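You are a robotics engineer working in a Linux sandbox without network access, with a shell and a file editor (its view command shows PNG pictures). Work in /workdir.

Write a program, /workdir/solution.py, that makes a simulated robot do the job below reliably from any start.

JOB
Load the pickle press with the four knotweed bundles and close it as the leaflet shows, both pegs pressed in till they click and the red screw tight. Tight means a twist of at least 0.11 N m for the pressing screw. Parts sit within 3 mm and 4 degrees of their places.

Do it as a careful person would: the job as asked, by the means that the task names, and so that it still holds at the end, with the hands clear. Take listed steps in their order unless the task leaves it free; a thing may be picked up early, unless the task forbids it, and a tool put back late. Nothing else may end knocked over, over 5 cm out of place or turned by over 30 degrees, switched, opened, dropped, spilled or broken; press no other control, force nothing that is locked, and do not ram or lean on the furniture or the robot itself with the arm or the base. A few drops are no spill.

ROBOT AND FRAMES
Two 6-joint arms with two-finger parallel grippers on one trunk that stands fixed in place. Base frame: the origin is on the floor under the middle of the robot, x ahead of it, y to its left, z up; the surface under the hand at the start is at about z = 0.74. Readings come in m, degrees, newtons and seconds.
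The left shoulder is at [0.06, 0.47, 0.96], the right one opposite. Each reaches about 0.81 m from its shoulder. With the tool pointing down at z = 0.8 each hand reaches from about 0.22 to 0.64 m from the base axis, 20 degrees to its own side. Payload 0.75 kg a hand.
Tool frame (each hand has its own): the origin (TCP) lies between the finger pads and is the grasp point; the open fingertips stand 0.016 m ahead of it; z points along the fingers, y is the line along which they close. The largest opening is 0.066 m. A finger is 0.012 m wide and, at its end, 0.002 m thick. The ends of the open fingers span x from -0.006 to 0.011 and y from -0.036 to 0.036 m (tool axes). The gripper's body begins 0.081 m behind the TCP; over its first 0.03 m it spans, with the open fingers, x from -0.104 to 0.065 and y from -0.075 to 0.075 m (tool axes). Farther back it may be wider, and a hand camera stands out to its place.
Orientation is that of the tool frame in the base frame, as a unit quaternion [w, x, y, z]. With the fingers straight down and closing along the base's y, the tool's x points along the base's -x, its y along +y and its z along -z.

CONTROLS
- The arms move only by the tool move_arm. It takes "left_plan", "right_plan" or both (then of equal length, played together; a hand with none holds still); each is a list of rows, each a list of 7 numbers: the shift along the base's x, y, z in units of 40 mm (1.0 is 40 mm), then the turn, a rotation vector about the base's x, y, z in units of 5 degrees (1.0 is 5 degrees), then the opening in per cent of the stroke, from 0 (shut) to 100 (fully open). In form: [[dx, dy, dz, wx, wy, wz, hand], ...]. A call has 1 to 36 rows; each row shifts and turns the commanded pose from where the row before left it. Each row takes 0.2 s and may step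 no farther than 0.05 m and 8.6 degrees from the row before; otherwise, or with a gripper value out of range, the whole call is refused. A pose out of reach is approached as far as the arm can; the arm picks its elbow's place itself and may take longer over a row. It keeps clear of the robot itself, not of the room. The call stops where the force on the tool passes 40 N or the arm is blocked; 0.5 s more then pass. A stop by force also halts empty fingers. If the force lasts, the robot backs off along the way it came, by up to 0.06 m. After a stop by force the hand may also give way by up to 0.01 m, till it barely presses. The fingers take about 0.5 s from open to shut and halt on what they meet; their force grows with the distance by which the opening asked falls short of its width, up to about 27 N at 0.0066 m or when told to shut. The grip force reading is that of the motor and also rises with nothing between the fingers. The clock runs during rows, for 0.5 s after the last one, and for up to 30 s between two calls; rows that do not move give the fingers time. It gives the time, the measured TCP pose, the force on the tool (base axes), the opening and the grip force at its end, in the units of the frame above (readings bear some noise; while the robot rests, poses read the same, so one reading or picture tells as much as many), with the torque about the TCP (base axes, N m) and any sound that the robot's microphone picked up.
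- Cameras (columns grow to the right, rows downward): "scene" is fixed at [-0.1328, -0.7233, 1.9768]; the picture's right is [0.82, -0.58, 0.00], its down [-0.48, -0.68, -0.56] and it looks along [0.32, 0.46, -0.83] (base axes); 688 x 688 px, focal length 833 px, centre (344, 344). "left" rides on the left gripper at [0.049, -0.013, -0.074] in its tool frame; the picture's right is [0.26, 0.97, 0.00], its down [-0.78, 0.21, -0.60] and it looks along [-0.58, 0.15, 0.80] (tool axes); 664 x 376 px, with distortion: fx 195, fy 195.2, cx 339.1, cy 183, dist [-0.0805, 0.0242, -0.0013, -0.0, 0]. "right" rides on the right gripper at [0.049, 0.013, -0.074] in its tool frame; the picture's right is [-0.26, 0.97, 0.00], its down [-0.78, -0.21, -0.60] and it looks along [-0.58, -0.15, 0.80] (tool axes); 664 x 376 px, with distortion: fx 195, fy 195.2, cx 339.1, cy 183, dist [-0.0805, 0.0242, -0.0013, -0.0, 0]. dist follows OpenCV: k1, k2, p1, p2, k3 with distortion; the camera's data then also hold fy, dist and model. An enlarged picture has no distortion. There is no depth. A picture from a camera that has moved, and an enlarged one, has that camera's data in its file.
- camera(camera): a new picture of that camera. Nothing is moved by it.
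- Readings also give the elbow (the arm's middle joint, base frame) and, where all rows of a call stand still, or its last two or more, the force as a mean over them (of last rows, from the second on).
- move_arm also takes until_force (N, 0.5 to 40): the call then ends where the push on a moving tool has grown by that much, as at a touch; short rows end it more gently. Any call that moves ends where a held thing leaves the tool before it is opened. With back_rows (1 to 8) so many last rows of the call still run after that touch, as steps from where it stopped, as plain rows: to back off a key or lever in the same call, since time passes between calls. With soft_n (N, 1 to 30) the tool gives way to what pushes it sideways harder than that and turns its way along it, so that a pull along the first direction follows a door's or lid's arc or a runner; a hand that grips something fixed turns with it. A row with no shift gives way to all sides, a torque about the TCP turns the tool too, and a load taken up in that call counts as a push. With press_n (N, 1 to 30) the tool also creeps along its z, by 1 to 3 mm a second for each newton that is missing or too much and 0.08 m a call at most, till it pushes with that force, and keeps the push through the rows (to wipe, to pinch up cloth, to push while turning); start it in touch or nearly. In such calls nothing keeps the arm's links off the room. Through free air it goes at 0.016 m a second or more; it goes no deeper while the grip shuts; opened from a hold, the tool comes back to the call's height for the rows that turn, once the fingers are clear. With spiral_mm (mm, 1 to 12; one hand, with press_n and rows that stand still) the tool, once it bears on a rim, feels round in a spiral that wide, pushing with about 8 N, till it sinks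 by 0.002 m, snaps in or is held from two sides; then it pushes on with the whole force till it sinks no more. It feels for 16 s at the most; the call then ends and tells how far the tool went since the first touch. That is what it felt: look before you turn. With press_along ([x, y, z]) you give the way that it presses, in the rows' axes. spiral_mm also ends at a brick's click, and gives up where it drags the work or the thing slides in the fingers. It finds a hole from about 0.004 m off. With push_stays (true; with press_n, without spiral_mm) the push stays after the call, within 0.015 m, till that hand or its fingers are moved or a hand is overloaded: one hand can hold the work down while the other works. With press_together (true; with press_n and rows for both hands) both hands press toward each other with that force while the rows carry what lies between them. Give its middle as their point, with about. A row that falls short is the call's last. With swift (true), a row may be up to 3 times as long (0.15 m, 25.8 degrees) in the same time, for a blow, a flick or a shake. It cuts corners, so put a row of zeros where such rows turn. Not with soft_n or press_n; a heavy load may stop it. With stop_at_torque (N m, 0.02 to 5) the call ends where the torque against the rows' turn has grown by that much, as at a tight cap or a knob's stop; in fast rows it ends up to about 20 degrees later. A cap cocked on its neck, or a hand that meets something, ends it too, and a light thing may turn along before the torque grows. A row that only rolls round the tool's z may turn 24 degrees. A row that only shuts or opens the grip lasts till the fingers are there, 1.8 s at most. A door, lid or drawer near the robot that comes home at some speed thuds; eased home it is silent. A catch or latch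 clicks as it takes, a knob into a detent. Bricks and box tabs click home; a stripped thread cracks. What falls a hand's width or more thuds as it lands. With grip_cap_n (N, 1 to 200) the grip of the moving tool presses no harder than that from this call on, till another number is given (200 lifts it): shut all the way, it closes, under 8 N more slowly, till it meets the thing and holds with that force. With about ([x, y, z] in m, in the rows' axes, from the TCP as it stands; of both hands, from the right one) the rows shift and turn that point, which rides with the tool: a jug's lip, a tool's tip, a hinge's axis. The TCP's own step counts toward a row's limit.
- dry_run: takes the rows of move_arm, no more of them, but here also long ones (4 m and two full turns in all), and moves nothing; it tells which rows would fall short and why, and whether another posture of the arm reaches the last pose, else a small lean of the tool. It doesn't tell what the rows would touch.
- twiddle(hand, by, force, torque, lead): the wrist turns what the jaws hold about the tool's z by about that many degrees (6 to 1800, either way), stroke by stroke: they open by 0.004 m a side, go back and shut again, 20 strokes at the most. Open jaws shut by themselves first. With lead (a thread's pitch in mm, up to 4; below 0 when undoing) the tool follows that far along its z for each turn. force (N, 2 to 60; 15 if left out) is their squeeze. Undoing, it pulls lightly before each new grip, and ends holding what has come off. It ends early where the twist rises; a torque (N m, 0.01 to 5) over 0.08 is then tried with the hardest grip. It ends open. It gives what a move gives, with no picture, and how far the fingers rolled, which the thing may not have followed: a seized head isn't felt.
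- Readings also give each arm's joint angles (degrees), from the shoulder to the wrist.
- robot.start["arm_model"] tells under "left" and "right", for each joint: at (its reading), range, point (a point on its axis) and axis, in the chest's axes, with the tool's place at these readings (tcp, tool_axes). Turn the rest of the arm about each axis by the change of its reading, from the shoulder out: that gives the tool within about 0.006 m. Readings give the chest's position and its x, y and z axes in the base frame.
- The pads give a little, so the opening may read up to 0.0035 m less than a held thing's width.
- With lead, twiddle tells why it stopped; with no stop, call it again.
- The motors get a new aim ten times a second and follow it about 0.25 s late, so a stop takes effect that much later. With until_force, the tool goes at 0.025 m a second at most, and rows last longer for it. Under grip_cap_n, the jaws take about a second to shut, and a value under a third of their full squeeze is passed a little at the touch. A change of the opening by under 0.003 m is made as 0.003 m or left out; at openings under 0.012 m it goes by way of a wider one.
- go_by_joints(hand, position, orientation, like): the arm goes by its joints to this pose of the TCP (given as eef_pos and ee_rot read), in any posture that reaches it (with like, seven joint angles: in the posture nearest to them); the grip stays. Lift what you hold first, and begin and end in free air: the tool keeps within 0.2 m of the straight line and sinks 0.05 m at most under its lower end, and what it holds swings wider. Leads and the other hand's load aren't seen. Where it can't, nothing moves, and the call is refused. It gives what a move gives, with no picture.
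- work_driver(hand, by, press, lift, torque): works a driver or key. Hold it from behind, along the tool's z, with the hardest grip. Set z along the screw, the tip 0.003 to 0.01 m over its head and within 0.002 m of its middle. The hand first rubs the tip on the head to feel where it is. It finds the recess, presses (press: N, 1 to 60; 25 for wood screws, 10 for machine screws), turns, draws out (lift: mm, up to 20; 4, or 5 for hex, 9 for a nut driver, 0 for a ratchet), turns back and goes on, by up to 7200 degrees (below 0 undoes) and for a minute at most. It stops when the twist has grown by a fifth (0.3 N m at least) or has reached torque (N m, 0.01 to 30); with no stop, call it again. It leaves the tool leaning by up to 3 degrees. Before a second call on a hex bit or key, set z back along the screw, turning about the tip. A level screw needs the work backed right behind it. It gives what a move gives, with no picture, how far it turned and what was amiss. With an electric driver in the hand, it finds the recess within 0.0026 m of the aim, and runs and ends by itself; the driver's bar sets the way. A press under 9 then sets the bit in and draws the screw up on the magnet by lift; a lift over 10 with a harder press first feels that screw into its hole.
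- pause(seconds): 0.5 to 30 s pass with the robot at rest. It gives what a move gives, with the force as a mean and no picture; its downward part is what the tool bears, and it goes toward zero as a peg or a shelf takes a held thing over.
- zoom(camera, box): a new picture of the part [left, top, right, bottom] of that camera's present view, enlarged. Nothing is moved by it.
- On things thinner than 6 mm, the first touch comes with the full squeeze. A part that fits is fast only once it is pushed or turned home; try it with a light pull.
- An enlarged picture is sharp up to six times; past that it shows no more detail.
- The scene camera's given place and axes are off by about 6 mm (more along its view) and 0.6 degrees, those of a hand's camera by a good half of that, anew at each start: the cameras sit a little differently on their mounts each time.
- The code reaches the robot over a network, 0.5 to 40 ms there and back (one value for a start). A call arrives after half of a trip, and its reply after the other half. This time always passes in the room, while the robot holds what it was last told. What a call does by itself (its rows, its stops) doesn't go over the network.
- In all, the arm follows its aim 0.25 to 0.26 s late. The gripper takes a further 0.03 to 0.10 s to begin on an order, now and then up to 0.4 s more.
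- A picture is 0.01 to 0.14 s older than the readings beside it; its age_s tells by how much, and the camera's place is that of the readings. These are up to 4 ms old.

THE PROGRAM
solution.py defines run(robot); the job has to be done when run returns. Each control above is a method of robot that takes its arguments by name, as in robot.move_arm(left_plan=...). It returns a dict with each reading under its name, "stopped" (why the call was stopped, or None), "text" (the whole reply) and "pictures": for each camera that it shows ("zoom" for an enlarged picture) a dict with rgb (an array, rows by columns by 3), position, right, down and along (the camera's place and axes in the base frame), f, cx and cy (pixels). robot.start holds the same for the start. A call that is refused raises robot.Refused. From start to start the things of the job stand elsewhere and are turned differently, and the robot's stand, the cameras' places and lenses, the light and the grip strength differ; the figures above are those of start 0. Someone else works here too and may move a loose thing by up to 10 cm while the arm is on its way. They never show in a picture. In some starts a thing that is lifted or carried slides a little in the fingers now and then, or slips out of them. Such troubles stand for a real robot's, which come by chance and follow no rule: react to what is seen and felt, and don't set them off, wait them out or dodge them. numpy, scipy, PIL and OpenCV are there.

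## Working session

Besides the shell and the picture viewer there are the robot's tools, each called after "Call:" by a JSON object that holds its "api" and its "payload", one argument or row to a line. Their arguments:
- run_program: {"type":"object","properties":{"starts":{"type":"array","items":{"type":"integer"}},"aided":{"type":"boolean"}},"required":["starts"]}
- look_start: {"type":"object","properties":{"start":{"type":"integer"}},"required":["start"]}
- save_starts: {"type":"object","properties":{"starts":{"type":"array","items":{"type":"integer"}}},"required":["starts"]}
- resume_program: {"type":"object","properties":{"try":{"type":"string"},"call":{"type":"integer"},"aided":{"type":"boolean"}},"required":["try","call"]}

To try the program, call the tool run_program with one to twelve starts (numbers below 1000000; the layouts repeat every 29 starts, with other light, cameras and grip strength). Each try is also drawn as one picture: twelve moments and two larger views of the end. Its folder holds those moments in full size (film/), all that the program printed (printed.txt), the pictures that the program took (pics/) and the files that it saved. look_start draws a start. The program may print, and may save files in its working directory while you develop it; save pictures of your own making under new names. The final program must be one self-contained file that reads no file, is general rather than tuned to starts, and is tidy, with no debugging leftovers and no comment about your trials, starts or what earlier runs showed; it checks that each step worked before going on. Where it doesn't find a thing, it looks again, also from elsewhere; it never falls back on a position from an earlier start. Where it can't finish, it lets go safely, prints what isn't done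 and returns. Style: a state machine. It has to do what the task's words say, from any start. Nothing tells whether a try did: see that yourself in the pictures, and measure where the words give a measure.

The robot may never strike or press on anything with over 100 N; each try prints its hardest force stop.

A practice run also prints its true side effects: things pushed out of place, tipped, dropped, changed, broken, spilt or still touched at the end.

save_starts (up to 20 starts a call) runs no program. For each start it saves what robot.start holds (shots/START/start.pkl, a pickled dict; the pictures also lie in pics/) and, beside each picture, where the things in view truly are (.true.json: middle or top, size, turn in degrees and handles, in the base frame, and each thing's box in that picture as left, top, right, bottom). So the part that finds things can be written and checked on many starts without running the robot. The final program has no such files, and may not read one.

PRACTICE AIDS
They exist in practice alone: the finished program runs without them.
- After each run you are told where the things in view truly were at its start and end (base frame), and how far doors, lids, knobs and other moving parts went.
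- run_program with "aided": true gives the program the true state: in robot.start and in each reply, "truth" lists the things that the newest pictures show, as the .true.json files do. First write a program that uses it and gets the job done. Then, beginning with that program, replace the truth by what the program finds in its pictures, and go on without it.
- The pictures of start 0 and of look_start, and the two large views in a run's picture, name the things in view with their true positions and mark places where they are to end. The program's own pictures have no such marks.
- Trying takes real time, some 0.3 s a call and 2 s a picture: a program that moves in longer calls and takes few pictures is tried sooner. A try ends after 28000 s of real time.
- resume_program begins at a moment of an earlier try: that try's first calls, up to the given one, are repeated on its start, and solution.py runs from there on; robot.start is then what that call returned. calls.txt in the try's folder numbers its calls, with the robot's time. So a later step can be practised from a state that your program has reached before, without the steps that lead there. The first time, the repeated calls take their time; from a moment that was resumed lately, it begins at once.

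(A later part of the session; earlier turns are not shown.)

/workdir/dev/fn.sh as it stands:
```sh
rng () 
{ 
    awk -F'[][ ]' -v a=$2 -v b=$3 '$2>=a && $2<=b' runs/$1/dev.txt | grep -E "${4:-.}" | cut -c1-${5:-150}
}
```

```bash
cd /workdir; . dev/fn.sh; rng 061_start11 440 480 . 260; cat src/g_planner.py
```

```text
[440 537] settle left lag [-0.4 -0.  -0.4] trim [-0.   0.1 -0.1  0.2  0.2 -0.2]
[441 537]  measure left plate span 4/1 match 0.88 mk 0.00 shown 0.64 surp 0.4 [-0.2 -0.1  0.  -0.2  0.1 -0. ] err [ 4.   1.4 -0.8] yaw 0.0
[441 537] inhand left True [1.9 0.  3.9 1.1 0.1 2.5]
[442 537]  measure right tub span 4/1 match 0.98 mk 1.00 shown 0.62 surp 0.4 [-0.4 -0.7  0.7 -0.   0.   0. ] err [ 3.6 -1.7  0.6] yaw -0.0
[443 537]  measure right plate span 4/1 match 0.84 mk 0.36 shown 0.73 surp 0.9 [ 1.   1.1 -0.5  0.2 -0.1  0.1] err [ 6.   1.5 -1.3] yaw 0.1
[443 537]   refit plate match 0.84 surp 0.9 [ 1.   1.1 -0.5  0.2 -0.1  0.1] err [ 6.   1.5 -1.3] yaw 0.1
[443 537] inhand right True [ 1.8 -0.   3.9  1.   0.   2.5]
[444 537]  measure left tub span 4/1 match 0.99 mk 0.00 shown 0.20 surp 0.5 [ 0.1  0.3 -0.2  0.1 -0.2 -0. ] err [ 4.2 -0.7 -0.2] yaw -0.1
[444 537] SIGHT plate [ 0.3 -0.4 77.5] yaw 0.1 tilt 0.5 TRUE [-1.   1.  78.5] yaw 0 tilt 0
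[445 540] line left [372.9 147.1 835.1] lag [-0.3  0.   0.1] F [ 0.9 -1.4  1.7] w 26.7
[446 542] line left [372.6 147.4 828.7] lag [ 0.  -0.3  0.5] F [ 1.8 -1.2  1.1] w 26.7
[447 544] line left [372.9 147.  820.7] lag [-0.3  0.1  0.5] F [ 1.7 -0.5  1.5] w 26.7
[447 544] lowered 13.5
[448 544]  measure left plate span 4/1 match 0.84 mk 0.00 shown 0.65 surp 5.1 [ 0.1 -1.4  1.8 -1.4  1.3 -0.5] err [ 5.4 -1.1  1.1] yaw -0.4
[448 544]   refit plate match 0.88 surp 1.2 [-0.3 -0.1  3.1 -3.   1.6 -1. ] err [5.  0.2 2.4] yaw -0.8
[448 544] inhand left True [0.6 0.1 1.1 2.9 2.9 2.6]
[449 546] line left [372.5 147.7 808.9] lag [-0.3 -1.9  1.1] F [-2.7  4.4  0.2] w 26.7
[449 546] lowered 4.9
[450 546]  measure left plate span 4/2 match 0.89 mk 0.00 shown 0.57 surp 6.0 [-1.2  0.9 -1.9  1.5 -0.9  0.2] err [4.1 1.1 0.9] yaw -1.7
[450 546]   refit plate match 0.95 surp 1.3 [-0.9  0.4 -2.7  2.5 -1.9  0.4] err [4.4 0.6 0.1] yaw -1.5
[450 546] inhand left True [2.4 0.7 3.1 1.8 0.  2.7]
[451 546]  measure right tub span 4/1 match 1.00 mk 1.00 shown 0.51 surp 0.5 [-0.3 -0.8  0.6 -0.  -0.   0. ] err [ 3.8 -1.7  0.5] yaw -0.0
[452 546]  measure right plate span 5/2 match 0.98 mk 0.62 shown 0.45 surp 2.1 [ 2.3  1.1 -1.8  0.3 -0.1  0.6] err [ 6.7  2.6 -1.7] yaw -0.8
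[452 546] inhand right True [ 2.2  0.6  3.7  1.5 -0.1  2.4]
[453 546]  measure left tub span 4/1 match 0.89 mk 0.00 shown 0.36 surp 0.9 [ 0.4 -0.2 -0.4 -0.1  0.1 -0.1] err [ 3.9 -0.8 -0.5] yaw -0.2
[453 546] SIGHT plate [ 2.1 -0.8 40.2] yaw 1.1 tilt 3.8 TRUE [ 0.   1.  40.5] yaw 2 tilt 4
[454 549] settle left lag [-0.4 -0.1  0.8] trim [-0.   0.1 -0.1  0.2  0.2 -0.2]
[455 549]  measure left plate span 4/1 match 0.80 mk 0.09 shown 0.35 surp 0.6 [-0.3 -0.2  0.4 -0.   0.1  0.2] err [ 4.   0.3 -0.6] yaw -0.8
[455 549] inhand left True [ 2.2  0.5  3.6  1.4 -0.   2.4]
[456 549]  measure right tub span 4/1 match 0.99 mk 1.00 shown 0.55 surp 0.6 [-0.1 -0.8  0.5 -0.  -0.   0.1] err [ 3.6 -1.6  0.4] yaw 0.0
[457 549]  measure right plate span 4/1 match 0.95 mk 0.89 shown 0.49 surp 2.5 [-1.4 -3.7  1.5  0.5 -0.3  0.1] err [ 2.7 -3.3  0.8] yaw -0.7
[457 549] inhand right True [ 2.5  0.4  3.7  1.2 -0.4  2.4]
[458 549]  measure left tub span 4/1 match 0.93 mk 0.88 shown 0.37 surp 1.2 [ 0.3  0.9 -0.8  0.  -0.1 -0.1] err [ 4.   0.  -0.9] yaw -0.2
[458 549] SIGHT plate [-0.7 -0.2 37.6] yaw 0.3 tilt 0.8 TRUE [-1.   0.  38.5] yaw 1 tilt 0
[459 552] settle left lag [ 0.3 -0.6 -0. ] trim [-0.   0.1 -0.1  0.2  0.2 -0.2]
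[460 552]  measure left plate span 4/1 match 0.83 mk 0.45 shown 0.35 surp 0.4 [-0.2 -0.1  0.3 -0.  -0.   0.1] err [ 3.2  0.1 -0.9] yaw -0.1
[460 552] inhand left True [ 2.5  0.5  3.5  1.2 -0.3  2.3]
[461 552]  measure right tub span 4/1 match 0.99 mk 1.00 shown 0.57 surp 0.5 [-0.1 -0.7  0.4 -0.  -0.   0.1] err [ 3.5 -1.2  0.3] yaw -0.0
[462 552]  measure right plate span 4/1 match 0.92 mk 0.67 shown 0.50 surp 1.5 [-0.8 -2.1  1.   0.3 -0.3  0. ] err [ 2.5 -2.9  1. ] yaw -0.1
[462 552] inhand right True [ 2.7  0.4  3.6  1.2 -0.6  2.3]
[463 552]  measure left tub span 4/1 match 0.92 mk 0.12 shown 0.36 surp 0.8 [ 0.   0.4 -0.4  0.  -0.1 -0.1] err [ 3.7 -0.3 -0.5] yaw -0.1
[463 552] SIGHT plate [ 0.6  0.4 38.2] yaw -0.0 tilt 0.6 TRUE [ 1.   0.  38.5] yaw 0 tilt 0
[464 555] grip left 46.0 -> 45.7 0.0
[465 557] line left [356.5 138.6 844.8] lag [-0.3 -1.8  2.5] F [ 0.1  0.5 -3.3] w 45.7
[465 557] LAID [ 0.   0.  38.4] grasp [ 1.1 -1.9 24.6]
[466 560] travel left [0.42 0.12 0.84] q [ -56.   42.   71.   32.   64. -102.] bias [ 2.   2.4 -2.2 -0.7  1.6  1.1]
[467 560]  measure left tub span 6/2 match 0.95 mk 1.00 shown 0.55 surp 0.6 [ 0.4  0.5 -0.   0.2 -0.1  0.3] err [ 4.  -0.  -0.1] yaw 0.2
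[468 560]  measure left plate span 5/5 match 0.98 mk 0.85 shown 0.71 surp 0.6 [ 0.3 -0.  -0.6  0.3 -0.1 -0. ] err [ 4.6 -0.8 -0.7] yaw 0.1
[469 560]  measure right tub span 4/1 match 0.94 mk 1.00 shown 0.89 surp 0.4 [-0.  -0.4  0.3  0.1 -0.  -0.2] err [ 3.6 -0.8  0.2] yaw 0.0
[470 560]  measure right plate span 4/2 match 0.94 mk 0.55 shown 0.85 surp 1.6 [ 1.4  2.8 -1.5 -0.1  0.2 -0.1] err [ 5.9  1.7 -1.8] yaw -0.1
[470 560] REVIEW True plate [ 0.6  0.1 35.3] yaw -0.1 tilt 0.2 TRUE [ 1.   1.  35.5] yaw 0 tilt 0
[470 560] ALL G(-1.0 0.0 4 y1 t0) B(59.0 -1.0 22 y-1 t0) B(-60.0 -1.0 22 y1 t57) B(23.0 0.0 22 y1 t0) B(-23.0 0.0 22 y0 t0) P(1.0 1.0 36 y0 t0)
[470 560] STATE LID t 722 cpu 168
[470 560] direct 4.8
[470 560] PRINT Trying to put the lid on: the left hand has no free way
[470 560] STATE LID t 725 cpu 169
[470 560] direct 4.8
[470 560] PRINT Trying to put the lid on: the left hand has no free way
[470 560] STATE LID t 729 cpu 171
[470 560] direct 4.8
[470 560] PRINT Trying to put the lid on: the left hand has no free way
[470 560] STATE LID t 733 cpu 172
[470 560] direct 4.8
[470 560] PRINT Trying to put the lid on: the left hand has no free way
[470 560] STATE LID t 737 cpu 173
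[470 560] direct 4.8
[470 560] PRINT Trying to put the lid on: the left hand has no free way
[470 560] STATE LID t 739 cpu 175
[470 560] direct 4.8
[470 560] PRINT Trying to put the lid on: the left hand has no free way
[470 560] STATE LID t 742 cpu 176
[470 560] direct 4.8
[470 560] PRINT Trying to put the lid on: the left hand has no free way
[471 575] travel right [ 0.09 -0.24  1.  ] q [ 83. 101. 113.   0.  78.   3.] bias [-2.7  4.4 -4.1 -2.7 -3.7  3.5]
[471 575] PRINT Not done: put the lid on; press both pegs in till they click; put the screw into the lid; tighten the screw
[471 575] FINAL G(-1.0 0.0 4 y1 t0) B(59.0 -1.0 22 y-1 t0) B(-60.0 -1.0 22 y1 t57) B(23.0 0.0 22 y1 t0) B(-23.0 0.0 22 y0 t0) P(1.0 1.0 36 y0 t0)
[471 575] END t 748 cpu 179


# ---------------------------------------------------------------- grasps and ways

DOWN = spin(Y, 180)


class Grasp:
    """A way to hold a shape: the tool's pose in the shape's frame, the width held and the opening to come with.

    The fingers pinch at spot (mm), back mm from their tips. They start out pointing down on the resting shape
    and closing along y; yaw turns them, roll tips them sideways and lean swings them about their closing line.
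    snap is the roll that is added as the shape turns its faces to the closing fingers, askew the yaw that is undone.
    freed is the opening with which to let go, if less than that to come with.
    cost tells how ill the grasp suits fitting the thing into the press.
    """

    def __init__(self, spot, back, width, opening, yaw=0, lean=0, roll=0, snap=0, freed=np.inf, askew=0, cost=0.0,
                 rest=np.eye(4)):
        def tool(turned_by, rolled_by):
            return (pose(rest[:3, :3].T) @ shift(*spot) @ spin(UP, turned_by) @ DOWN @ spin(X, rolled_by)
                    @ spin(Y, lean) @ shift(-2.6, 0, back - 16))

        self.tool = tool(yaw + askew, roll)
        self.snap = self.tool @ inverse(tool(yaw, roll + snap))
        self.width, self.opening, self.freed = width * MM, opening * MM, min(freed, opening) * MM
        self.askew, self.cost = abs(askew), cost
        self.yaw, self.lean, self.roll = yaw, lean, roll

    def narrowed(self):
        """This grasp for tight places: less wide open and less deep."""
        other = copy(self)
        other.tool, other.opening = backed(self.tool, 1.5), min(self.opening, self.width + 4.5 * MM)
        other.freed = min(self.freed, other.opening)
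        return other


def flat_grasps(spot, back, width, opening, yaws):
    return [Grasp(spot, back, width, opening, yaw, lean) for yaw in yaws for lean in range(-45, 46, 9)]


def knob_grasps(height, width):
    """On a round knob. With the fingers closing lengthwise the camera sees both ends of the tub."""
    return [Grasp((0, 0, height), 6, width, width + 18, yaw, lean, cost=1.5 * np.cos(np.radians(yaw)) ** 2)
            for yaw in range(0, 360, 30) for lean in range(-45, 46, 9)]


def bundle_grasps(back, play, surcharge=0):
    """Across the middle, tipped sideways onto the flats; or upright, in the middle or off it."""
    grasps = []
    for yaw in (90, -90):
        for lean in range(-48, 49, 8):
            cost = surcharge + (lean / 14) ** 2
            grasps += [Grasp((0, 0, 0), back, 27.3, 27.3 + play, yaw, lean, 23 * side, 6 * side, 31.5, cost=cost + 1)
                       for side in (-1, 1)]
            grasps += [Grasp((0, y, 0), max(back + 1, 3), 29, 29 + 1.5 * play, yaw, lean, freed=34,
                             cost=cost + abs(y) / 30) for y in (-30, 0, 30)]
    return grasps


def lying_grasps(spot, back, width, opening, yaw, leans=range(-48, 49, 8), rolls=(0,), askews=(0,), fitting=False):
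    """On a lying peg or screw, both ways round. One for fitting leans over the head and has the camera on the stem."""
    return [Grasp(spot, back, width, opening, yaw + flip, lean * way, roll, askew=askew, rest=PEG.rest,
                  cost=((lean - 38) / 20) ** 2 if fitting and way == 1 and lean >= 16 else np.inf)
            for flip, way in ((0, 1), (180, -1)) for lean in leans for roll in rolls for askew in askews]


def far_grasps(spots, back, width, opening, yaws, askews=(0,), rolls=(0,)):
    """For things that are out of the other grasps' reach: leaning far over, and maybe not square to the thing."""
    return [Grasp(spot, back, width, opening, yaw, lean, roll, askew=askew)
            for spot in spots for yaw in yaws for askew in askews for roll in rolls for lean in FAR_LEANS]


def fingertip_grasps(shape, leans, rest):
    """The shut fingertips on top of a shape."""
    top = (shape.points @ rest[2, :3]).max() / MM
    return [Grasp((0, 0, top), 0, 0, 0, yaw, lean, rest=rest) for yaw in range(0, 360, 30) for lean in leans]


FAR_LEANS, ASKEWS = range(-54, 55, 9), range(-45, 46, 15)
GRASPS = {
    TUB: [grasp for y in (-52, 52) for grasp in flat_grasps((0, y, 58), 12, 4, 26, (0, 180))],
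    GRID: flat_grasps((0, 0, 19), 8, 12, 32, (90, -90)),
    PLATE: knob_grasps(14.5, 28),
    LID: knob_grasps(19.5, 38),
    LIDDED_TUB: knob_grasps(80, 38),
    BUNDLE: bundle_grasps(4, 8),
    PEG: (lying_grasps((0, -1.5, 0), 4, 20, 33, -90, rolls=(-18, 0, 18), fitting=True)
          + lying_grasps((0, 7.9, 0), 4, 30.8, 43, 0)
          + lying_grasps((0, 16, 0), 3.5, 8.9, 19, -90, range(-48, 1, 8))),
    SCREW: (lying_grasps((0, -0.6, 0), 5, 56, 66, -90, fitting=True)
            + lying_grasps((0, 15.3, 0), 5, 48.6, 62, 0)
            + lying_grasps((0, 24, 0), 5, 14.4, 27, -90, range(-48, 17, 8))
            + lying_grasps((21.5, -0.6, 0), 5, 15.8, 29, 0, range(0, 49, 8))
            + lying_grasps((-21.5, -0.6, 0), 5, 15.8, 29, 180, range(0, 49, 8))),
}
BAY_GRASPS = bundle_grasps(0, 4.5) + bundle_grasps(0, 2.5, 3)
RESCUE_GRASPS = {
    TUB: [grasp for x in (-82, 82) for y in (-32, 32) for grasp in flat_grasps((x, y, 58), 12, 4, 26, (90, -90))],
    GRID: flat_grasps((0, 0, 19), 8, 40, 56, (0, 180)),
    PLATE: far_grasps([(0, 0, 14.5)], 6, 28, 46, range(0, 360, 30)),
    LID: far_grasps([(0, 0, 19.5)], 6, 38, 56, range(0, 360, 30)),
    BUNDLE: (far_grasps([(0, y, 0) for y in (-28, 0, 28)], 5, 29, 62, (90, -90), (-40, -20, 0, 20, 40))
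             + far_grasps([(0, y, 0) for y in (-28, 0, 28)], 3, 27.3, 37, (90, -90), rolls=(-33, 33))),
    PEG: (lying_grasps((0, 0, 0), 4, 20, 40, -90, FAR_LEANS, askews=ASKEWS)
          + lying_grasps((0, 7.9, 0), 4, 30.8, 48, 0, FAR_LEANS, askews=ASKEWS[1:-1])),
    SCREW: (lying_grasps((0, 26, 0), 5, 14.4, 34, -90, FAR_LEANS[:7], askews=ASKEWS)
            + lying_grasps((0, -0.6, 0), 5, 56, 66, -90, FAR_LEANS, askews=(-10, 0, 10))
            + lying_grasps((21.5, -0.6, 0), 5, 15.8, 36, 0, FAR_LEANS[6:], askews=ASKEWS[1:-1])
            + lying_grasps((-21.5, -0.6, 0), 5, 15.8, 36, 180, FAR_LEANS[6:], askews=ASKEWS[1:-1])),
}
HAND_POINTS = np.vstack([lattice(piece, 22 * MM) for piece in HAND_BODY])
BODY_MARGIN = 5 * MM


@lru_cache(maxsize=64)
def finger_points(opening):
    pieces = [piece.reshape(2, 2, 2, 3).swapaxes(0, 2) for piece in fingers(opening, (0, 24))]
    coarse = [piece.reshape(2, 2, 2, 3) for piece in fingers(opening, (24, 56))] + finger_roots(opening)
    return np.vstack([lattice(piece, 6 * MM) for piece in pieces] + [lattice(piece, 12 * MM) for piece in coarse])


def stalk_distance(at, points):
    """Distance from points to a bundle."""
    x, y, z = abs(apply(inverse(at), points)).T
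    return np.max([np.maximum(0.866 * x + 0.5 * z, z) - 13.7 * MM, np.hypot(x, z) - 15 * MM, y - 45 * MM], axis=0)


class Room:
    """What the hands have to keep clear of: the table and some shapes at their poses."""

    def __init__(self, obstacles):
        self.obstacles = obstacles

    def distance(self, points):
        """The least distance of each set of points (the last but one axis) from anything."""
        nearest = points[..., 2] - TABLE
        for shape, at in self.obstacles:
            close = norm(points - at[:3, 3]) < shape.radius + 0.04
            if close.any():
                found = (stalk_distance(at, points[close]) if shape is BUNDLE
                         else box_distance(at, shape.boxes, points[close]))
                nearest[close] = np.minimum(nearest[close], found)
        return nearest.min(-1)

    def leeway(self, points):
        """The least distance of each set of points from anything but the boards' decks, as seen from above."""
        corner, cell = np.array([-0.2, -1.0]), 2 * MM
        plan = np.ones((1000, 700), np.uint8)
        for shape, at in self.obstacles:
            for piece in shape.blocks[shape in BOARDS:]:
                cv2.fillConvexPoly(plan, cv2.convexHull(np.int32((apply(at, piece)[:, :2] - corner) / cell)), 0)
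        x, y = np.moveaxis(np.int32((points[..., :2] - corner) / cell), -1, 0)
        return cell * cv2.distanceTransform(plan, cv2.DIST_L2, 5)[y, x].min(-1)

    def clearance(self, tools, opening, load=np.zeros((0, 3))):
        """The least gap at each of some tool poses; load holds the points of a held thing in the tool frame."""
        points = np.vstack([finger_points(opening), load])
        gaps = np.minimum(self.distance(apply(tools, points)), self.distance(apply(tools, HAND_POINTS)) - BODY_MARGIN)
        for shape, at in self.obstacles:
            close = (gaps < 15 * MM) & (norm(tools[:, :3, 3] - at[:3, 3]) < shape.radius + 0.08)
            if shape in (TUB, GRID) and close.any():
                brims = (apply(at, shape.brims) - tools[close, None, :3, 3]) @ tools[close, :3, :3]
                found = finger_distance(brims, opening)
                if shape is TUB:
                    bulk = hand_shape(opening).boxes[:len(HAND_BODY) + 2]
                    found = np.minimum(found, box_distance(np.eye(4), bulk, brims) - 0.7 * BODY_MARGIN)
                gaps[close] = np.minimum(gaps[close], found.min(1))
        return gaps


def strain(hand, tools, lift=30):
    """How awkward some tool poses and the ways to them are for an arm; infinite where it cannot do them."""
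    postures = hand.arm.postures(hand.as_read(np.stack([tools, backed(tools, 45), raised(tools, lift)])))
    slack = hand.arm.slack(postures).min(0)
    swing = np.nan_to_num(np.ptp(postures, axis=0).max(-1), nan=99)
    bend = np.nan_to_num(postures[..., 2].min(0))
    cost = (3 * np.exp(-np.maximum(slack, 0) / 8) + 8 * np.exp(-bend / 18)
            + (angle_between(tools[..., :3, 2], -UP) / 45) ** 2)
    return np.where((slack > 0) & (swing < 45), cost, np.inf)


def crowding(gaps):
    return np.where(gaps > -1.5 * MM, 2 * np.exp(-np.maximum(gaps, -2 * MM) / (2.5 * MM)), np.inf)


def pick_cost(room, tool, grasp):
    return crowding(room.clearance(np.array([backed(tool, mm) for mm in (0, 10, 25)]), grasp.opening).min())


def place_cost(room, tool, grasp):
    held = room.clearance(np.array([raised(tool, mm) for mm in (0, 15, 35)]), grasp.width)
    freed = room.clearance(np.array([backed(tool, mm) for mm in (0, 12, 30)]), grasp.freed)
    return 2.5 * crowding(min(held.min(), freed.min()))


class Goals:
    """Poses at one of which a thing is to be put, coming down from lift (mm) above, with a surcharge for each.

    tipping is the surcharge for fingers that close along the vertical instead of the level.
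    """

    def __init__(self, poses, lift=32, surcharges=0, tipping=0):
        self.poses, self.lift, self.surcharges, self.tipping = poses, lift, surcharges, tipping


class Plan:
    """One hand takes a thing with a grasp and puts it at one of some goals, given by its index."""

    def __init__(self, hand, grasp, choice, cost):
        self.hand, self.grasp, self.choice, self.cost = hand, grasp, choice, cost


def cheapest(bounds, extra, limit=400):
    """The index with the least sum of a cheap bound and a dear extra cost, and that sum."""
    best, least = None, np.inf
    for flat in np.argsort(bounds, axis=None)[:limit]:
        index = np.unravel_index(flat, bounds.shape)
        if not bounds[index] < least - 0.1:
            break
        cost = bounds[index] + extra(*index)
        if cost < least:
            best, least = index, cost
    return best, least


class Planner:
    """Weighs the ways to move a shape about a room. Tables of costs have a row per hand and a column per grasp."""

    def __init__(self, room, hands, grasps):
        self.room, self.hands, self.grasps = room, hands, grasps
        self.tools = np.array([grasp.tool for grasp in grasps])
        self.misfits = np.array([grasp.cost for grasp in grasps])

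    def strains(self, poses, lift=30):
        return np.array([strain(hand, poses[..., None, :, :] @ self.tools, lift) for hand in self.hands])

    def pick_cost(self, at, g):
        return pick_cost(self.room, at @ self.tools[g], self.grasps[g])

    def place_cost(self, at, g):
        return place_cost(self.room, at @ self.tools[g], self.grasps[g])

    def takes(self, thing):
        """The costs of taking a thing from where it lies; grasps like those that missed it cost more."""
        costs = self.strains(thing.pose)
        for g in np.flatnonzero(np.isfinite(costs).any(0)):
            costs[:, g] += self.pick_cost(thing.pose, g)
        for hand, missed in thing.misses:
            apart = np.array([gap(missed, thing.pose @ tool) for tool in self.tools]) / [20 * MM, 25]
            costs[self.hands.index(hand)] += 3 * np.exp(-norm(apart) ** 2) + 0.5 * (apart[:, 0] < 2)
        return costs

    def handiest(self, thing):
        """The plan that just gets at a thing most easily."""
        costs = self.takes(thing) + [grasp.askew / 12 + min(grasp.cost, 3) / 2 for grasp in self.grasps]
        h, g = np.unravel_index(costs.argmin(), costs.shape)
        return Plan(self.hands[h], self.grasps[g], None, costs[h, g])

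    def puts(self, goals):
        """The least costs of putting it at one of the goals, and which goal that is."""
        tipped = abs(goals.poses[:, 2, :3] @ self.tools[:, :3, 1].T)
        bounds = (self.strains(goals.poses, goals.lift) + self.misfits + np.reshape(goals.surcharges, (-1, 1))
                  + goals.tipping * np.maximum(tipped - 0.15, 0))
        costs = np.full((len(self.hands), len(self.grasps)), np.inf)
        choices = np.zeros(costs.shape, int)
        crowded = lru_cache(maxsize=None)(lambda goal, g: self.place_cost(goals.poses[goal], g))
        for h, g in np.ndindex(costs.shape):
            index, costs[h, g] = cheapest(bounds[h, :, g], lambda goal: crowded(goal, g))
            choices[h, g] = index[0] if index else 0
        return costs, choices

    def direct(self, takes, puts):
        costs = takes + puts[0]
        h, g = np.unravel_index(costs.argmin(), costs.shape)
        return Plan(self.hands[h], self.grasps[g], puts[1][h, g], costs[h, g])

    def relay(self, takes, puts, stages, stranded):
        """The plan to set the shape down at a stage from which it goes on best, or else at the least stranded cost."""
        strains, legs = self.strains(stages), {}
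        bounds = (strains + takes[:, None]).min((0, 2)) + np.minimum((strains + puts[0][:, None]).min((0, 2)), stranded)

        def excess(s):
            legs[s], first = cheapest(strains[:, s] + takes, lambda _, g: self.place_cost(stages[s], g), 12)
            second = cheapest(strains[:, s] + puts[0], lambda _, g: self.pick_cost(stages[s], g), 12)[1]
            return first + min(second, stranded[s]) - bounds[s]

        index, cost = cheapest(bounds, excess, 60)
        if index is None:
            return Plan(None, None, None, np.inf)
        h, g = legs[index[0]]
        return Plan(self.hands[h], self.grasps[g], index[0], cost)


def free_way(room, hand, target):
    """Postures that lead a hand to a target pose clear of everything, as low as that allows."""
    arm, load = hand.arm, hand.load_points()
    start, goal = arm.goal, arm.postures(hand.as_read(target))
    if arm.slack(goal) < -5:
        raise Setback(f"the {arm.side} arm cannot reach there")
    ends = arm.poses(np.array([start, goal]))
    opening = max(arm.width, arm.opening)
    gaps = room.clearance(np.array([hand.true(end) for end in ends]), opening, load)
    inward = unit((arm.shoulder - ends[:, :3, 3]) * [1, 1, 0])
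    detours = [(lift, pull) for lift in (0, 0.025, 0.05, 0.09, 0.15) for pull in (0, 0.06, 0.14, -0.05)]
    narrow = []
    for lift, pull in [(None, 0), *detours]:
        corners = [start, goal]
        if lift is not None:
            rise = ends[:, 2, 3].max() + lift - ends[:, 2, 3]
            corners[1:1] = arm.postures(moved(ends, rise[:, None] * UP + pull * inward))
            if arm.slack(np.array(corners[1:3])).min() < -5:
                continue
        path = np.vstack([np.linspace(a, b, int((abs(b - a) * [3, 3, 2, 1, 1, 0.7]).max() / 7) + 2)
                          for a, b in zip(corners, corners[1:])])
        tools = arm.poses(path)
        needed = (gaps - 2 * MM + 0.25 * norm(tools[:, None, :3, 3] - ends[:, :3, 3])).min(1)
        needed = np.minimum(needed, 30 * MM if hand.load else 20 * MM)
        found = room.clearance(np.array([hand.true(tool) for tool in tools]), opening, load)
        if (found >= needed).all():
            return corners[1:]
        if (found >= np.minimum(needed, np.clip(gaps.min() - 2 * MM, 4 * MM, 10 * MM))).all():
            narrow.append((np.maximum(needed - found, 0).sum(), corners[1:]))
    if not narrow:
        raise Setback(f"the {arm.side} hand has no free way")
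    return min(narrow, key=lambda way: way[0])[1]
```

View /workdir/runs/061_start11/film.png

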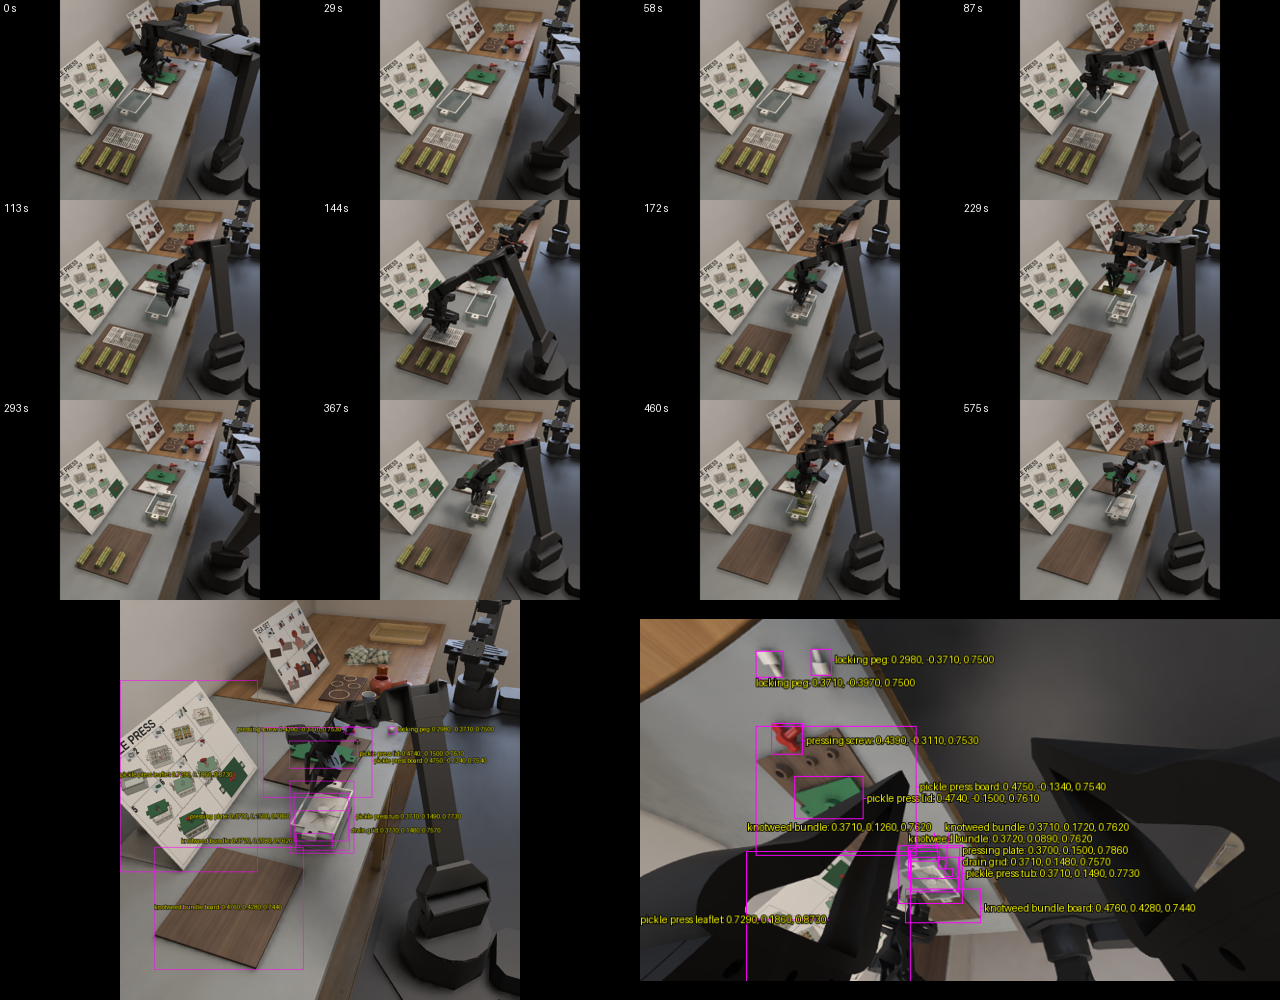

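```bash
cd /workdir; cat src/h_skills.py
```

```text
# ---------------------------------------------------------------- handling things

ELBOW_ROOM = 18 * MM
TABLE_FRONT = -170 * MM


class Worker:
    """Finds, takes, carries and sets down the things on the table."""

    def __init__(self, robot, things):
        self.robot, self.things = robot, things
        self.hands = [Hand(robot, side) for side in ("left", "right")]
        self.scene = Camera(robot, "scene", camera_pose(robot.start["pictures"]["scene"]))
        self.eyes = Eyes([self.scene, *self.hands], things)
        self.map = self.eyes.map
        self.parked, self.blocked_spots = set(), []
        self.fumbles, self.chance = 0, np.random.default_rng(0)

    def other(self, hand):
        return self.hands[1 - self.hands.index(hand)]

    def whims(self, count):
        """Random costs that grow with every failure, so that a step is not tried in the same way over and over."""
        return self.chance.uniform(0, 0.15 * self.fumbles, count)

    def station(self):
        """The frame on the table midway between the boards, with its y towards the bundle board."""
        left, right = (next(thing.pose[:3, 3] for thing in self.things if thing.shape is shape) for shape in BOARDS)
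        return pose(align(Y, (left - right) * [1, 1, 0]), np.r_[(left + right)[:2] / 2, TABLE])

    def room(self, *ignored):
        """The room for planning with both arms folded away, and without some things."""
        obstacles = [(ROBOT_BODY, np.eye(4))]
        if all(thing.known for thing in self.things if thing.shape in BOARDS):
            obstacles.append((NEXT_TABLE, self.station()))
        for thing in self.things:
            if not isinstance(thing.root, Hand) and thing not in ignored and thing.root not in ignored:
                at = thing.pose if thing.known else thing.last_seen if thing.local is None else None
                obstacles += [] if at is None else [(thing.shape, at)]
        return Room(obstacles)

    def room_for(self, hand):
        """All that is in a hand's way just now."""
        other = self.other(hand)
        return Room(self.room().obstacles + other.obstacles(other.pose) + other.burden(other.pose))

    def clearances(self, hand, tools, room=None):
        """The least gap that a hand and its load would have at some tool poses; minus infinity out of reach."""
        gaps = np.full(len(tools), -np.inf)
        within = hand.arm.slack(hand.arm.postures(hand.as_read(tools))) > -3
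        opening = max(hand.arm.width, hand.arm.opening)
        gaps[within] = (room or self.room_for(hand)).clearance(tools[within], opening, hand.load_points())
        return gaps

    # -- moving

    def check(self, hand, got_through=True):
        """Make sure after a move that it was not stopped and that the load is still there."""
        load = hand.load
        if load and hand.arm.width < max(0.9 * hand.grasp.width - 6 * MM, 0.5 * MM):
            self.map.forget(load)
            hand.load, load.last_seen[2, 3] = None, TABLE + load.shape.rest[2, 3]
            raise Setback(f"the {load.name} slipped out of the fingers")
        if not got_through:
            raise Setback(f"the {hand.name} arm was held back: {hand.arm.trouble}")

    def line(self, hand, target):
        self.check(hand, hand.arm.line(hand.as_read(target)))

    def settle(self, hand, start, target, **limits):
        self.check(hand, hand.arm.settle(hand.as_read(start), hand.as_read(target), **limits))

    def retreat(self, hand):
        """Draw a hand out from among things, upwards or backwards."""
        back, options = -hand.pose[:3, 2], []
        for way in (UP, unit(UP + back), back):
            tools = np.array([moved(hand.pose, mm * MM * way) for mm in range(0, 121, 10)])
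            gaps = np.minimum(self.clearances(hand, tools), 14 * MM)
            end = gaps.argmax()
            options.append((gaps[end] + 3 * np.minimum(gaps[:end + 1], MM).sum() - 3 * MM * (end + 1), end, tools[end]))
        _, end, target = max(options, key=lambda option: option[0])
        if end:
            self.line(hand, target)

    def travel(self, hand, target):
        self.parked.discard(hand)
        hand.arm.trim = np.zeros(6)
        try:
            corners = free_way(self.room_for(hand), hand, target)
        except Setback:
            self.retreat(hand)
            corners = free_way(self.room_for(hand), hand, target)
        self.check(hand, hand.arm.follow(corners + corners[-1:] * 2))

    def park(self, hand):
        """Fold an arm back, off the table and out of the scene camera's way."""
        if hand not in self.parked:
            inward = -np.sign(hand.arm.shoulder[1])
            rest = moved(spin(UP, 80 * inward) @ DOWN, hand.arm.shoulder + [0.03, 0.23 * inward, 0.04])
            self.travel(hand, hand.true(rest))
            self.parked.add(hand)

    # -- looking

    def look(self, hand, thing):
        """See a loose thing from where a hand is. If it is no longer in its place, look round for it."""
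        if self.eyes.observe(hand, thing):
            return
        middle = thing.pose[:2, 3]
        self.map.forget(thing)
        self.eyes.search(hand, [thing], np.array([middle - 0.13, middle + 0.13]))
        raise Setback(f"the {thing.name} is not where it was")

    def face(self, hand, thing, near, toll=2.0):
        """Go to a free pose about a working pose from which a hand sees a thing well; toll weighs its distance."""
        across = unit(near[:3, 1] * [1, 1, 0])
        offsets = np.array([up * UP + side * across + ahead * np.cross(UP, across) for up in (0, 0.03, 0.07, 0.12)
                            for side in np.linspace(-0.1, 0.1, 5) for ahead in np.linspace(-0.12, 0.12, 7)])
        tools = np.array([moved(near, offset) for offset in offsets])
        free = self.clearances(hand, tools) > 6 * MM
        if not free.any():
            raise Setback(f"the {hand.name} hand has nowhere to look from")
        merits = self.eyes.shares(hand, tools[free], thing, thing.pose) - toll * norm(offsets[free])
        self.travel(hand, tools[free][merits.argmax()])

    def posts(self, hand, point, room, slopes=(30, 42, 54)):
        """Free poses from which an empty hand's camera bears on a point, and how awkward each is."""
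        bearing = np.degrees(np.arctan2(*(point - hand.arm.shoulder)[1::-1]))
        options = [(abs(swing) / 300 + abs(slope - 42) / 100 + distance / 500,
                    moved(spin(UP, bearing + swing) @ spin(Y, slope - 75) @ DOWN, point)
                    @ spin(Y, -15) @ shift(z=-distance - 74) @ spin(Y, 15) @ shift(-49, 0, 74))
                   for swing in range(-60, 61, 20) for slope in slopes for distance in (150, 190, 240)]
        costs, tools = (np.array(part) for part in zip(*options))
        hand.arm.opening = Arm.OPEN
        free = self.clearances(hand, tools, room) > 35 * MM
        return tools[free], costs[free]

    def overlook(self, sights):
        """Bring an empty hand to where it looks down best on some (thing, pose) pairs. Returns that hand."""
        options = []
        for hand in self.hands:
            if not hand.load:
                tools, costs = self.posts(hand, np.r_[sights[0][1][:2, 3], TABLE + 0.04], self.room(), (42, 54, 66, 78))
                shares = np.mean([self.eyes.shares(hand, tools, thing, at) for thing, at in sights], axis=0)
                costs += self.whims(len(costs)) - 2 * tools[:, 2, 3] - 2.5 * shares + 0.2 * (hand in self.parked)
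                options += [(cost, hand, tool) for cost, tool in zip(costs, tools)]
        if not options:
            raise Setback(f"no hand can look at the {sights[0][0].name}")
        _, hand, tool = min(options, key=lambda option: option[0])
        self.park(self.other(hand))
        self.travel(hand, tool)
        return hand

    def inspect(self, thing, contents=()):
        """Take a fresh look at a loose thing, from where its contents show too. Returns the hand that looked."""
        hand = self.overlook([(part, part.pose) for part in (thing, *contents)])
        self.map.loosen(thing, spread((3, 3, 1), 3))
        self.look(hand, thing)
        return hand

    def lookouts(self):
        """The hands and free tool poses from which to look down on the table."""
        found = []
        for hand in self.hands:
            if not hand.load:
                shoulder, hand.arm.opening = hand.arm.shoulder, Arm.OPEN
                tools = np.array([
                    moved(spin(UP, bearing), shoulder) @ shift(reach, 0, rise) @ spin(UP, swing) @ spin(Y, -tilt) @ DOWN
                    for bearing in -np.sign(shoulder[1]) * np.arange(-20, 61, 16) for reach in (250, 330, 410, 490)
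                    for rise in (-30, 30) for swing in (-70, -35, 0, 35, 70) for tilt in (0, 20)])
                found.append((hand, tools[self.clearances(hand, tools, self.room()) > 40 * MM]))
        return found

    def likelihoods(self, thing, spots):
        """How likely a missing thing is to lie at each of some spots."""
        if thing.last_seen is not None:
            return 0.03 + np.exp(-(norm(spots[:, :2] - thing.last_seen[:2, 3]) / 0.12) ** 2)
        return np.where((spots[:, 1] > 0) == (thing.shape in (BUNDLE, BUNDLE_BOARD, GRID)), 1, 0.25)

    def find(self):
        """Look for all things whose places are not known: with the scene camera, on and in others, then all round."""
        def missing():
            return [thing for thing in self.things if thing.local is None]

        if not missing():
            return
        for hand in self.hands:
            if not hand.load:
                self.park(hand)
        leniency = min(0.1 + 0.02 * self.fumbles, 0.25)
        self.eyes.search(self.scene, missing(), WORK_AREA, leniency)
        for thing in missing():
            room, at = self.room(thing), thing.last_seen
            if at is not None and (self.fumbles > 1 or room.leeway(apply(at, thing.shape.skin)) < 5 * MM):
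                self.eyes.rummage(self.overlook([(thing, at)]), thing, room, leniency - 0.04)
        if not missing():
            return
        spots = np.array([(x, y, TABLE + 0.015) for x in np.arange(0.26, 0.85, 0.04) for y in np.arange(-0.62, 0.67, 0.04)])
        views = [(hand, tool, chances) for hand, tools in self.lookouts()
                 for tool, chances in zip(tools, self.eyes.chances(hand, tools, spots))]
        reaches = np.min([norm(spots[:, :2] - hand.arm.shoulder[:2]) for hand in self.hands], axis=0)
        unsearched = self.chance.uniform(1 / (1 + self.fumbles), 1, len(spots)) * np.clip((0.8 - reaches) / 0.15, 0.1, 1)
        for _ in range(min(8, len(views))):
            weights = unsearched * sum(self.likelihoods(thing, spots) for thing in missing())
            hand, tool, chances = views.pop(np.argmax([view[2] @ weights for view in views]))
            self.park(self.other(hand))
            self.travel(hand, tool)
            shown = spots[chances > 0, :2]
            if self.eyes.search(hand, missing(), np.array([shown.min(0) - 0.04, shown.max(0) + 0.04]), leniency):
                return
            unsearched *= 1 - 0.9 * chances
        raise Setback("not found: " + ", ".join(thing.name for thing in missing()))

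    # -- taking and letting go

    def take(self, plan, thing, lift=25):
        """Pick a thing up as planned, by some mm, and see how it lies in the fingers."""
        hand, grasp = plan.hand, plan.grasp

        def tool(back):
            return backed(thing.pose @ grasp.tool, back)

        self.park(self.other(hand))
        self.retreat(hand)
        hand.arm.grip(grasp.opening)
        thing.misses.append((hand, thing.pose @ grasp.tool))
        self.face(hand, thing, tool(70), 1.5)
        self.look(hand, thing)
        self.travel(hand, tool(45))
        self.settle(hand, tool(45), tool(28), within=2 * MM, tries=2)
        self.look(hand, thing)
        self.settle(hand, tool(32), tool(18), within=MM, tries=4)
        self.line(hand, tool(0))
        if norm(hand.arm.lag()) > 4 * MM:
            self.line(hand, tool(45))
            self.map.loosen(thing, spread((4, 4, 1), (1, 1, 6)))
            raise Setback(f"the fingers met something on the way to the {thing.name}")
        self.eyes.observe(hand, thing)
        seen = inverse(hand.pose) @ thing.pose
        width = hand.arm.grip(0)
        if not -4.5 < (width - grasp.width) / MM < 4 + 0.35 * grasp.askew or width < 0.5 * MM:
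            hand.arm.grip(max(grasp.opening, width + 5 * MM))
            self.line(hand, tool(45))
            self.map.loosen(thing, spread((8, 8, 1), (2, 2, 10)))
            raise Setback(f"the fingers did not close on the {thing.name} as they should")
        thing.misses.clear()
        planned = inverse(grasp.tool)
        hand.grasp, self.fumbles = copy(grasp), 0
        self.hold(hand, thing, nudged(planned, twist_to(planned, seen) * [1, 0, 1, 0, 1, 0]) @ grasp.snap)
        self.map.loosen(thing, spread(0.1 * grasp.askew, (0, 0, 0.3 * grasp.askew)))
        self.line(hand, raised(hand.pose, lift))
        self.see_load(hand, hand)

    def hold(self, hand, thing, local):
        """Note that the fingers have closed on a thing, about at a pose in the tool frame."""
        play = 1.2 + 0.04 / thing.shape.radius
        self.map.enter(thing, hand.pose @ local, spread((1, 0.5, 1), play, hand.pose), beside=hand, carrier=hand)
        hand.load = thing

    def see_load(self, camera, hand):
        """Measure how a hand's load lies in its fingers. Tells whether the camera could make it out."""
        self.map.loosen(hand.load, spread((0.35, 0.1, 0.35), (0.2, 0.4, 0.2), hand.pose))
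        return self.eyes.observe(camera, hand.load)

    def lower(self, hand, target, heights, give=3.0):
        """Go down through some heights (mm) over a tool pose till the hand trails by give (mm). Tells its height."""
        for height, most in np.broadcast(heights, give):
            self.line(hand, raised(target, height))
            if -hand.arm.lag()[2] > most * MM:
                break
        return (hand.pose[2, 3] - target[2, 3]) / MM

    def release(self, hand):
        """Open the fingers. The load stays on the map as a loose thing."""
        self.map.enter(hand.load, hand.load.pose, spread(0, 0), beside=hand.load)
        hand.load = None
        hand.arm.grip(max(hand.grasp.freed, hand.arm.width + 4 * MM))

    def let_go(self, hand):
        tool = hand.pose
        self.release(hand)
        self.line(hand, backed(tool, 45))

    def stages(self, thing, xs=range(-130, 121, 42), ys=range(-480, 481, 48), step=30, ignored=()):
        """Poses in which a thing would lie flat on the table or a board, free of all but some ignored things."""
        shape, station, found = thing.shape, self.station(), []
        foot = apply(shape.rest, grown(shape.skin, 10 * MM))
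        foot = foot[foot[:, 2] < 20 * MM]
        for x, y, yaw in product(xs, ys, range(0, shape.period, step)):
            at = shift(x, y) @ spin(UP, yaw)
            heights = self.eyes.support(apply(station @ at, foot))
            if (np.ptp(heights) == 0 and apply(at, foot)[:, 0].min() > TABLE_FRONT
                    and all(norm((station @ at)[:2, 3] - spot) > 0.025 for spot in self.blocked_spots)):
                found.append(moved(station @ at @ shape.rest, UP * (heights[0] - TABLE)))
        found = np.reshape(found, (-1, 4, 4))
        leeway = self.room(thing, *ignored).leeway(apply(found, shape.skin))
        found = found[leeway >= min(ELBOW_ROOM, leeway.max(initial=0) - 4 * MM)]
        return np.vstack([found, found @ spin(UP, 180)]) if shape.period == 180 else found

    def set_down(self, hand, goal):
        """Lay the load down at a free place."""
        thing = hand.load

        def tool(height):
            return raised(goal @ inverse(thing.local), height)

        self.park(self.other(hand))
        self.travel(hand, tool(32))
        self.see_load(hand, hand)
        self.settle(hand, tool(32), tool(18), within=2 * MM, tries=2)
        self.see_load(hand, hand)
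        if self.lower(hand, tool(0), (8, 4, 0, -3, -6, -9, -12), (5, 5, 3, 3, 3, 3, 3)) > 5 + len(self.blocked_spots):
            self.blocked_spots.append(goal[:2, 3])
            self.line(hand, tool(32))
            raise Setback(f"the {thing.name} met something on the way down")
        self.map.loosen(thing, spread((0, 0, 2), 0))
        self.map.touch(thing, goal[2, 3])
        self.line(hand, hand.pose)
        self.let_go(hand)
        thing.local = pose(goal[:3, :3], np.r_[thing.pose[:2, 3], goal[2, 3]])
        self.map.loosen(thing, spread((3, 3, 0.5), (1, 1, 4)))

    def onward(self, hand, goals):
        """The plan for putting a load, as it now lies in the fingers, at one of some goals."""
        hand.grasp.tool = inverse(hand.load.local)
        planner = Planner(self.room(), [hand], [hand.grasp])
        planner.misfits[:] = 0
        return planner.direct(0, planner.puts(goals))

    def put_aside(self, hand):
        """Set a load down near the middle of the table: flat if that can be done, or else from an upright hand."""
        load, stages = hand.load, self.stages(hand.load)
        upright = pose((DOWN @ load.local)[:3, :3])
        rise = -apply(upright, load.shape.points)[:, 2].min() - load.shape.rest[2, 3]
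        anyhow = [moved(spin(UP, yaw_of(stage)) @ upright, stage[:3, 3] + rise * UP) for stage in stages]
        for places in (stages, np.reshape(anyhow, (-1, 4, 4))):
            plan = self.onward(hand, Goals(places, surcharges=8 * norm(places[:, :2, 3] - self.station()[:2, 3])))
            if np.isfinite(plan.cost):
                return self.set_down(hand, places[plan.choice])
        raise Setback(f"there is no place to put the {load.name} down")

    def put_down_here(self, hand):
        """Lower a load onto whatever is under it."""
        with suppress(Setback):
            self.lower(hand, hand.pose, range(-6, -200, -6), 5)
        if hand.load:
            self.let_go(hand)

    def first_leg(self, thing, goals, toll):
        """How best to take a loose thing towards one of some goals, and where to set it down on the way, if at all.

        Setting it down has to save more than the toll.
        """
        for grasps in (GRASPS[thing.shape], [grasp.narrowed() for grasp in GRASPS[thing.shape]]):
            planner = Planner(self.room(thing), self.hands, grasps)
            takes, puts = planner.takes(thing), planner.puts(goals)
            plan = planner.direct(takes, puts)
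            if plan.cost >= 6.5 and np.isfinite(takes).any() and np.isfinite(puts[0]).any():
                stages = self.stages(thing)
                relay = planner.relay(takes, puts, stages, 30 + 50 * norm(stages[:, :2, 3] - goals.poses[0, :2, 3]))
                if relay.cost + toll < plan.cost:
                    return relay, stages[relay.choice]
            if np.isfinite(plan.cost):
                return plan, None
        if self.fumbles % 2 and np.isinf(takes).all():
            self.rescue(thing)
        else:
            self.inspect(thing)
        raise Setback(f"no hand could bring the {thing.name} to its place")

    def rescue(self, thing):
        """Move a thing that none of its proper grasps can get at to a free place, or else draw it nearer."""
        grasps = RESCUE_GRASPS.get(thing.shape, GRASPS[thing.shape])
        plan = Planner(self.room(thing), self.hands, grasps).handiest(thing)
        light = thing.shape not in (TUB, LIDDED_TUB)
        if np.isfinite(plan.cost) and not (light and self.fumbles % 6 == 5):
            self.take(plan, thing)
            self.put_aside(plan.hand)
        elif light:
            hand, tips = self.touch(thing, thing, fingertip_grasps(thing.shape, range(-63, 64, 9), thing.shape.rest))
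            pull = 0.045 * unit((hand.arm.shoulder - tips[:3, 3]) * [1, 1, 0])
            self.map.forget(thing)
            thing.last_seen = moved(thing.last_seen, 0.7 * pull)
            self.line(hand, moved(raised(tips, -6), pull))
            self.line(hand, raised(hand.pose, 50))

    def touch(self, thing, landmark, grasps):
        """Set a hand's shut fingertips on a thing, going by a landmark. Returns the hand and its pose at the touch."""
        plan = Planner(self.room(thing), self.hands, grasps).handiest(thing)
        if np.isinf(plan.cost):
            raise Setback(f"no hand can get at the {thing.name}")
        hand = plan.hand

        def tips(height):
            return raised(thing.pose @ plan.grasp.tool, height)

        self.park(self.other(hand))
        self.face(hand, landmark, tips(50))
        self.look(hand, landmark)
        hand.arm.grip(2 * MM)
        self.travel(hand, tips(26))
        self.look(hand, landmark)
        self.settle(hand, tips(24), tips(10))
        self.lower(hand, tips(0), (2, -1, -4))
        return hand, tips(0)

    def fetch(self, thing, goals):
        """Get a thing into a hand that can put it at one of some goals, by way of the table if need be."""
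        for hand in self.hands:
            if hand.load is thing and self.fumbles < 3:
                self.see_load(hand, hand)
                plan = self.onward(hand, goals)
                if plan.cost < 12:
                    return plan
            if hand.load:
                self.put_aside(hand)
        for toll in (1, 4, 10):
            plan, stage = self.first_leg(thing, goals, toll)
            self.take(plan, thing)
            if stage is not None:
                self.set_down(plan.hand, stage)
                continue
            revised = self.onward(plan.hand, goals)
            if np.isfinite(revised.cost):
                return revised
            distance, angle = gap(plan.grasp.tool, revised.grasp.tool)
            if toll > 1 and distance < 4 * MM and angle < 9:
                return plan
            self.put_aside(plan.hand)
        raise Setback(f"the {thing.name} does not come to lie handily")
```

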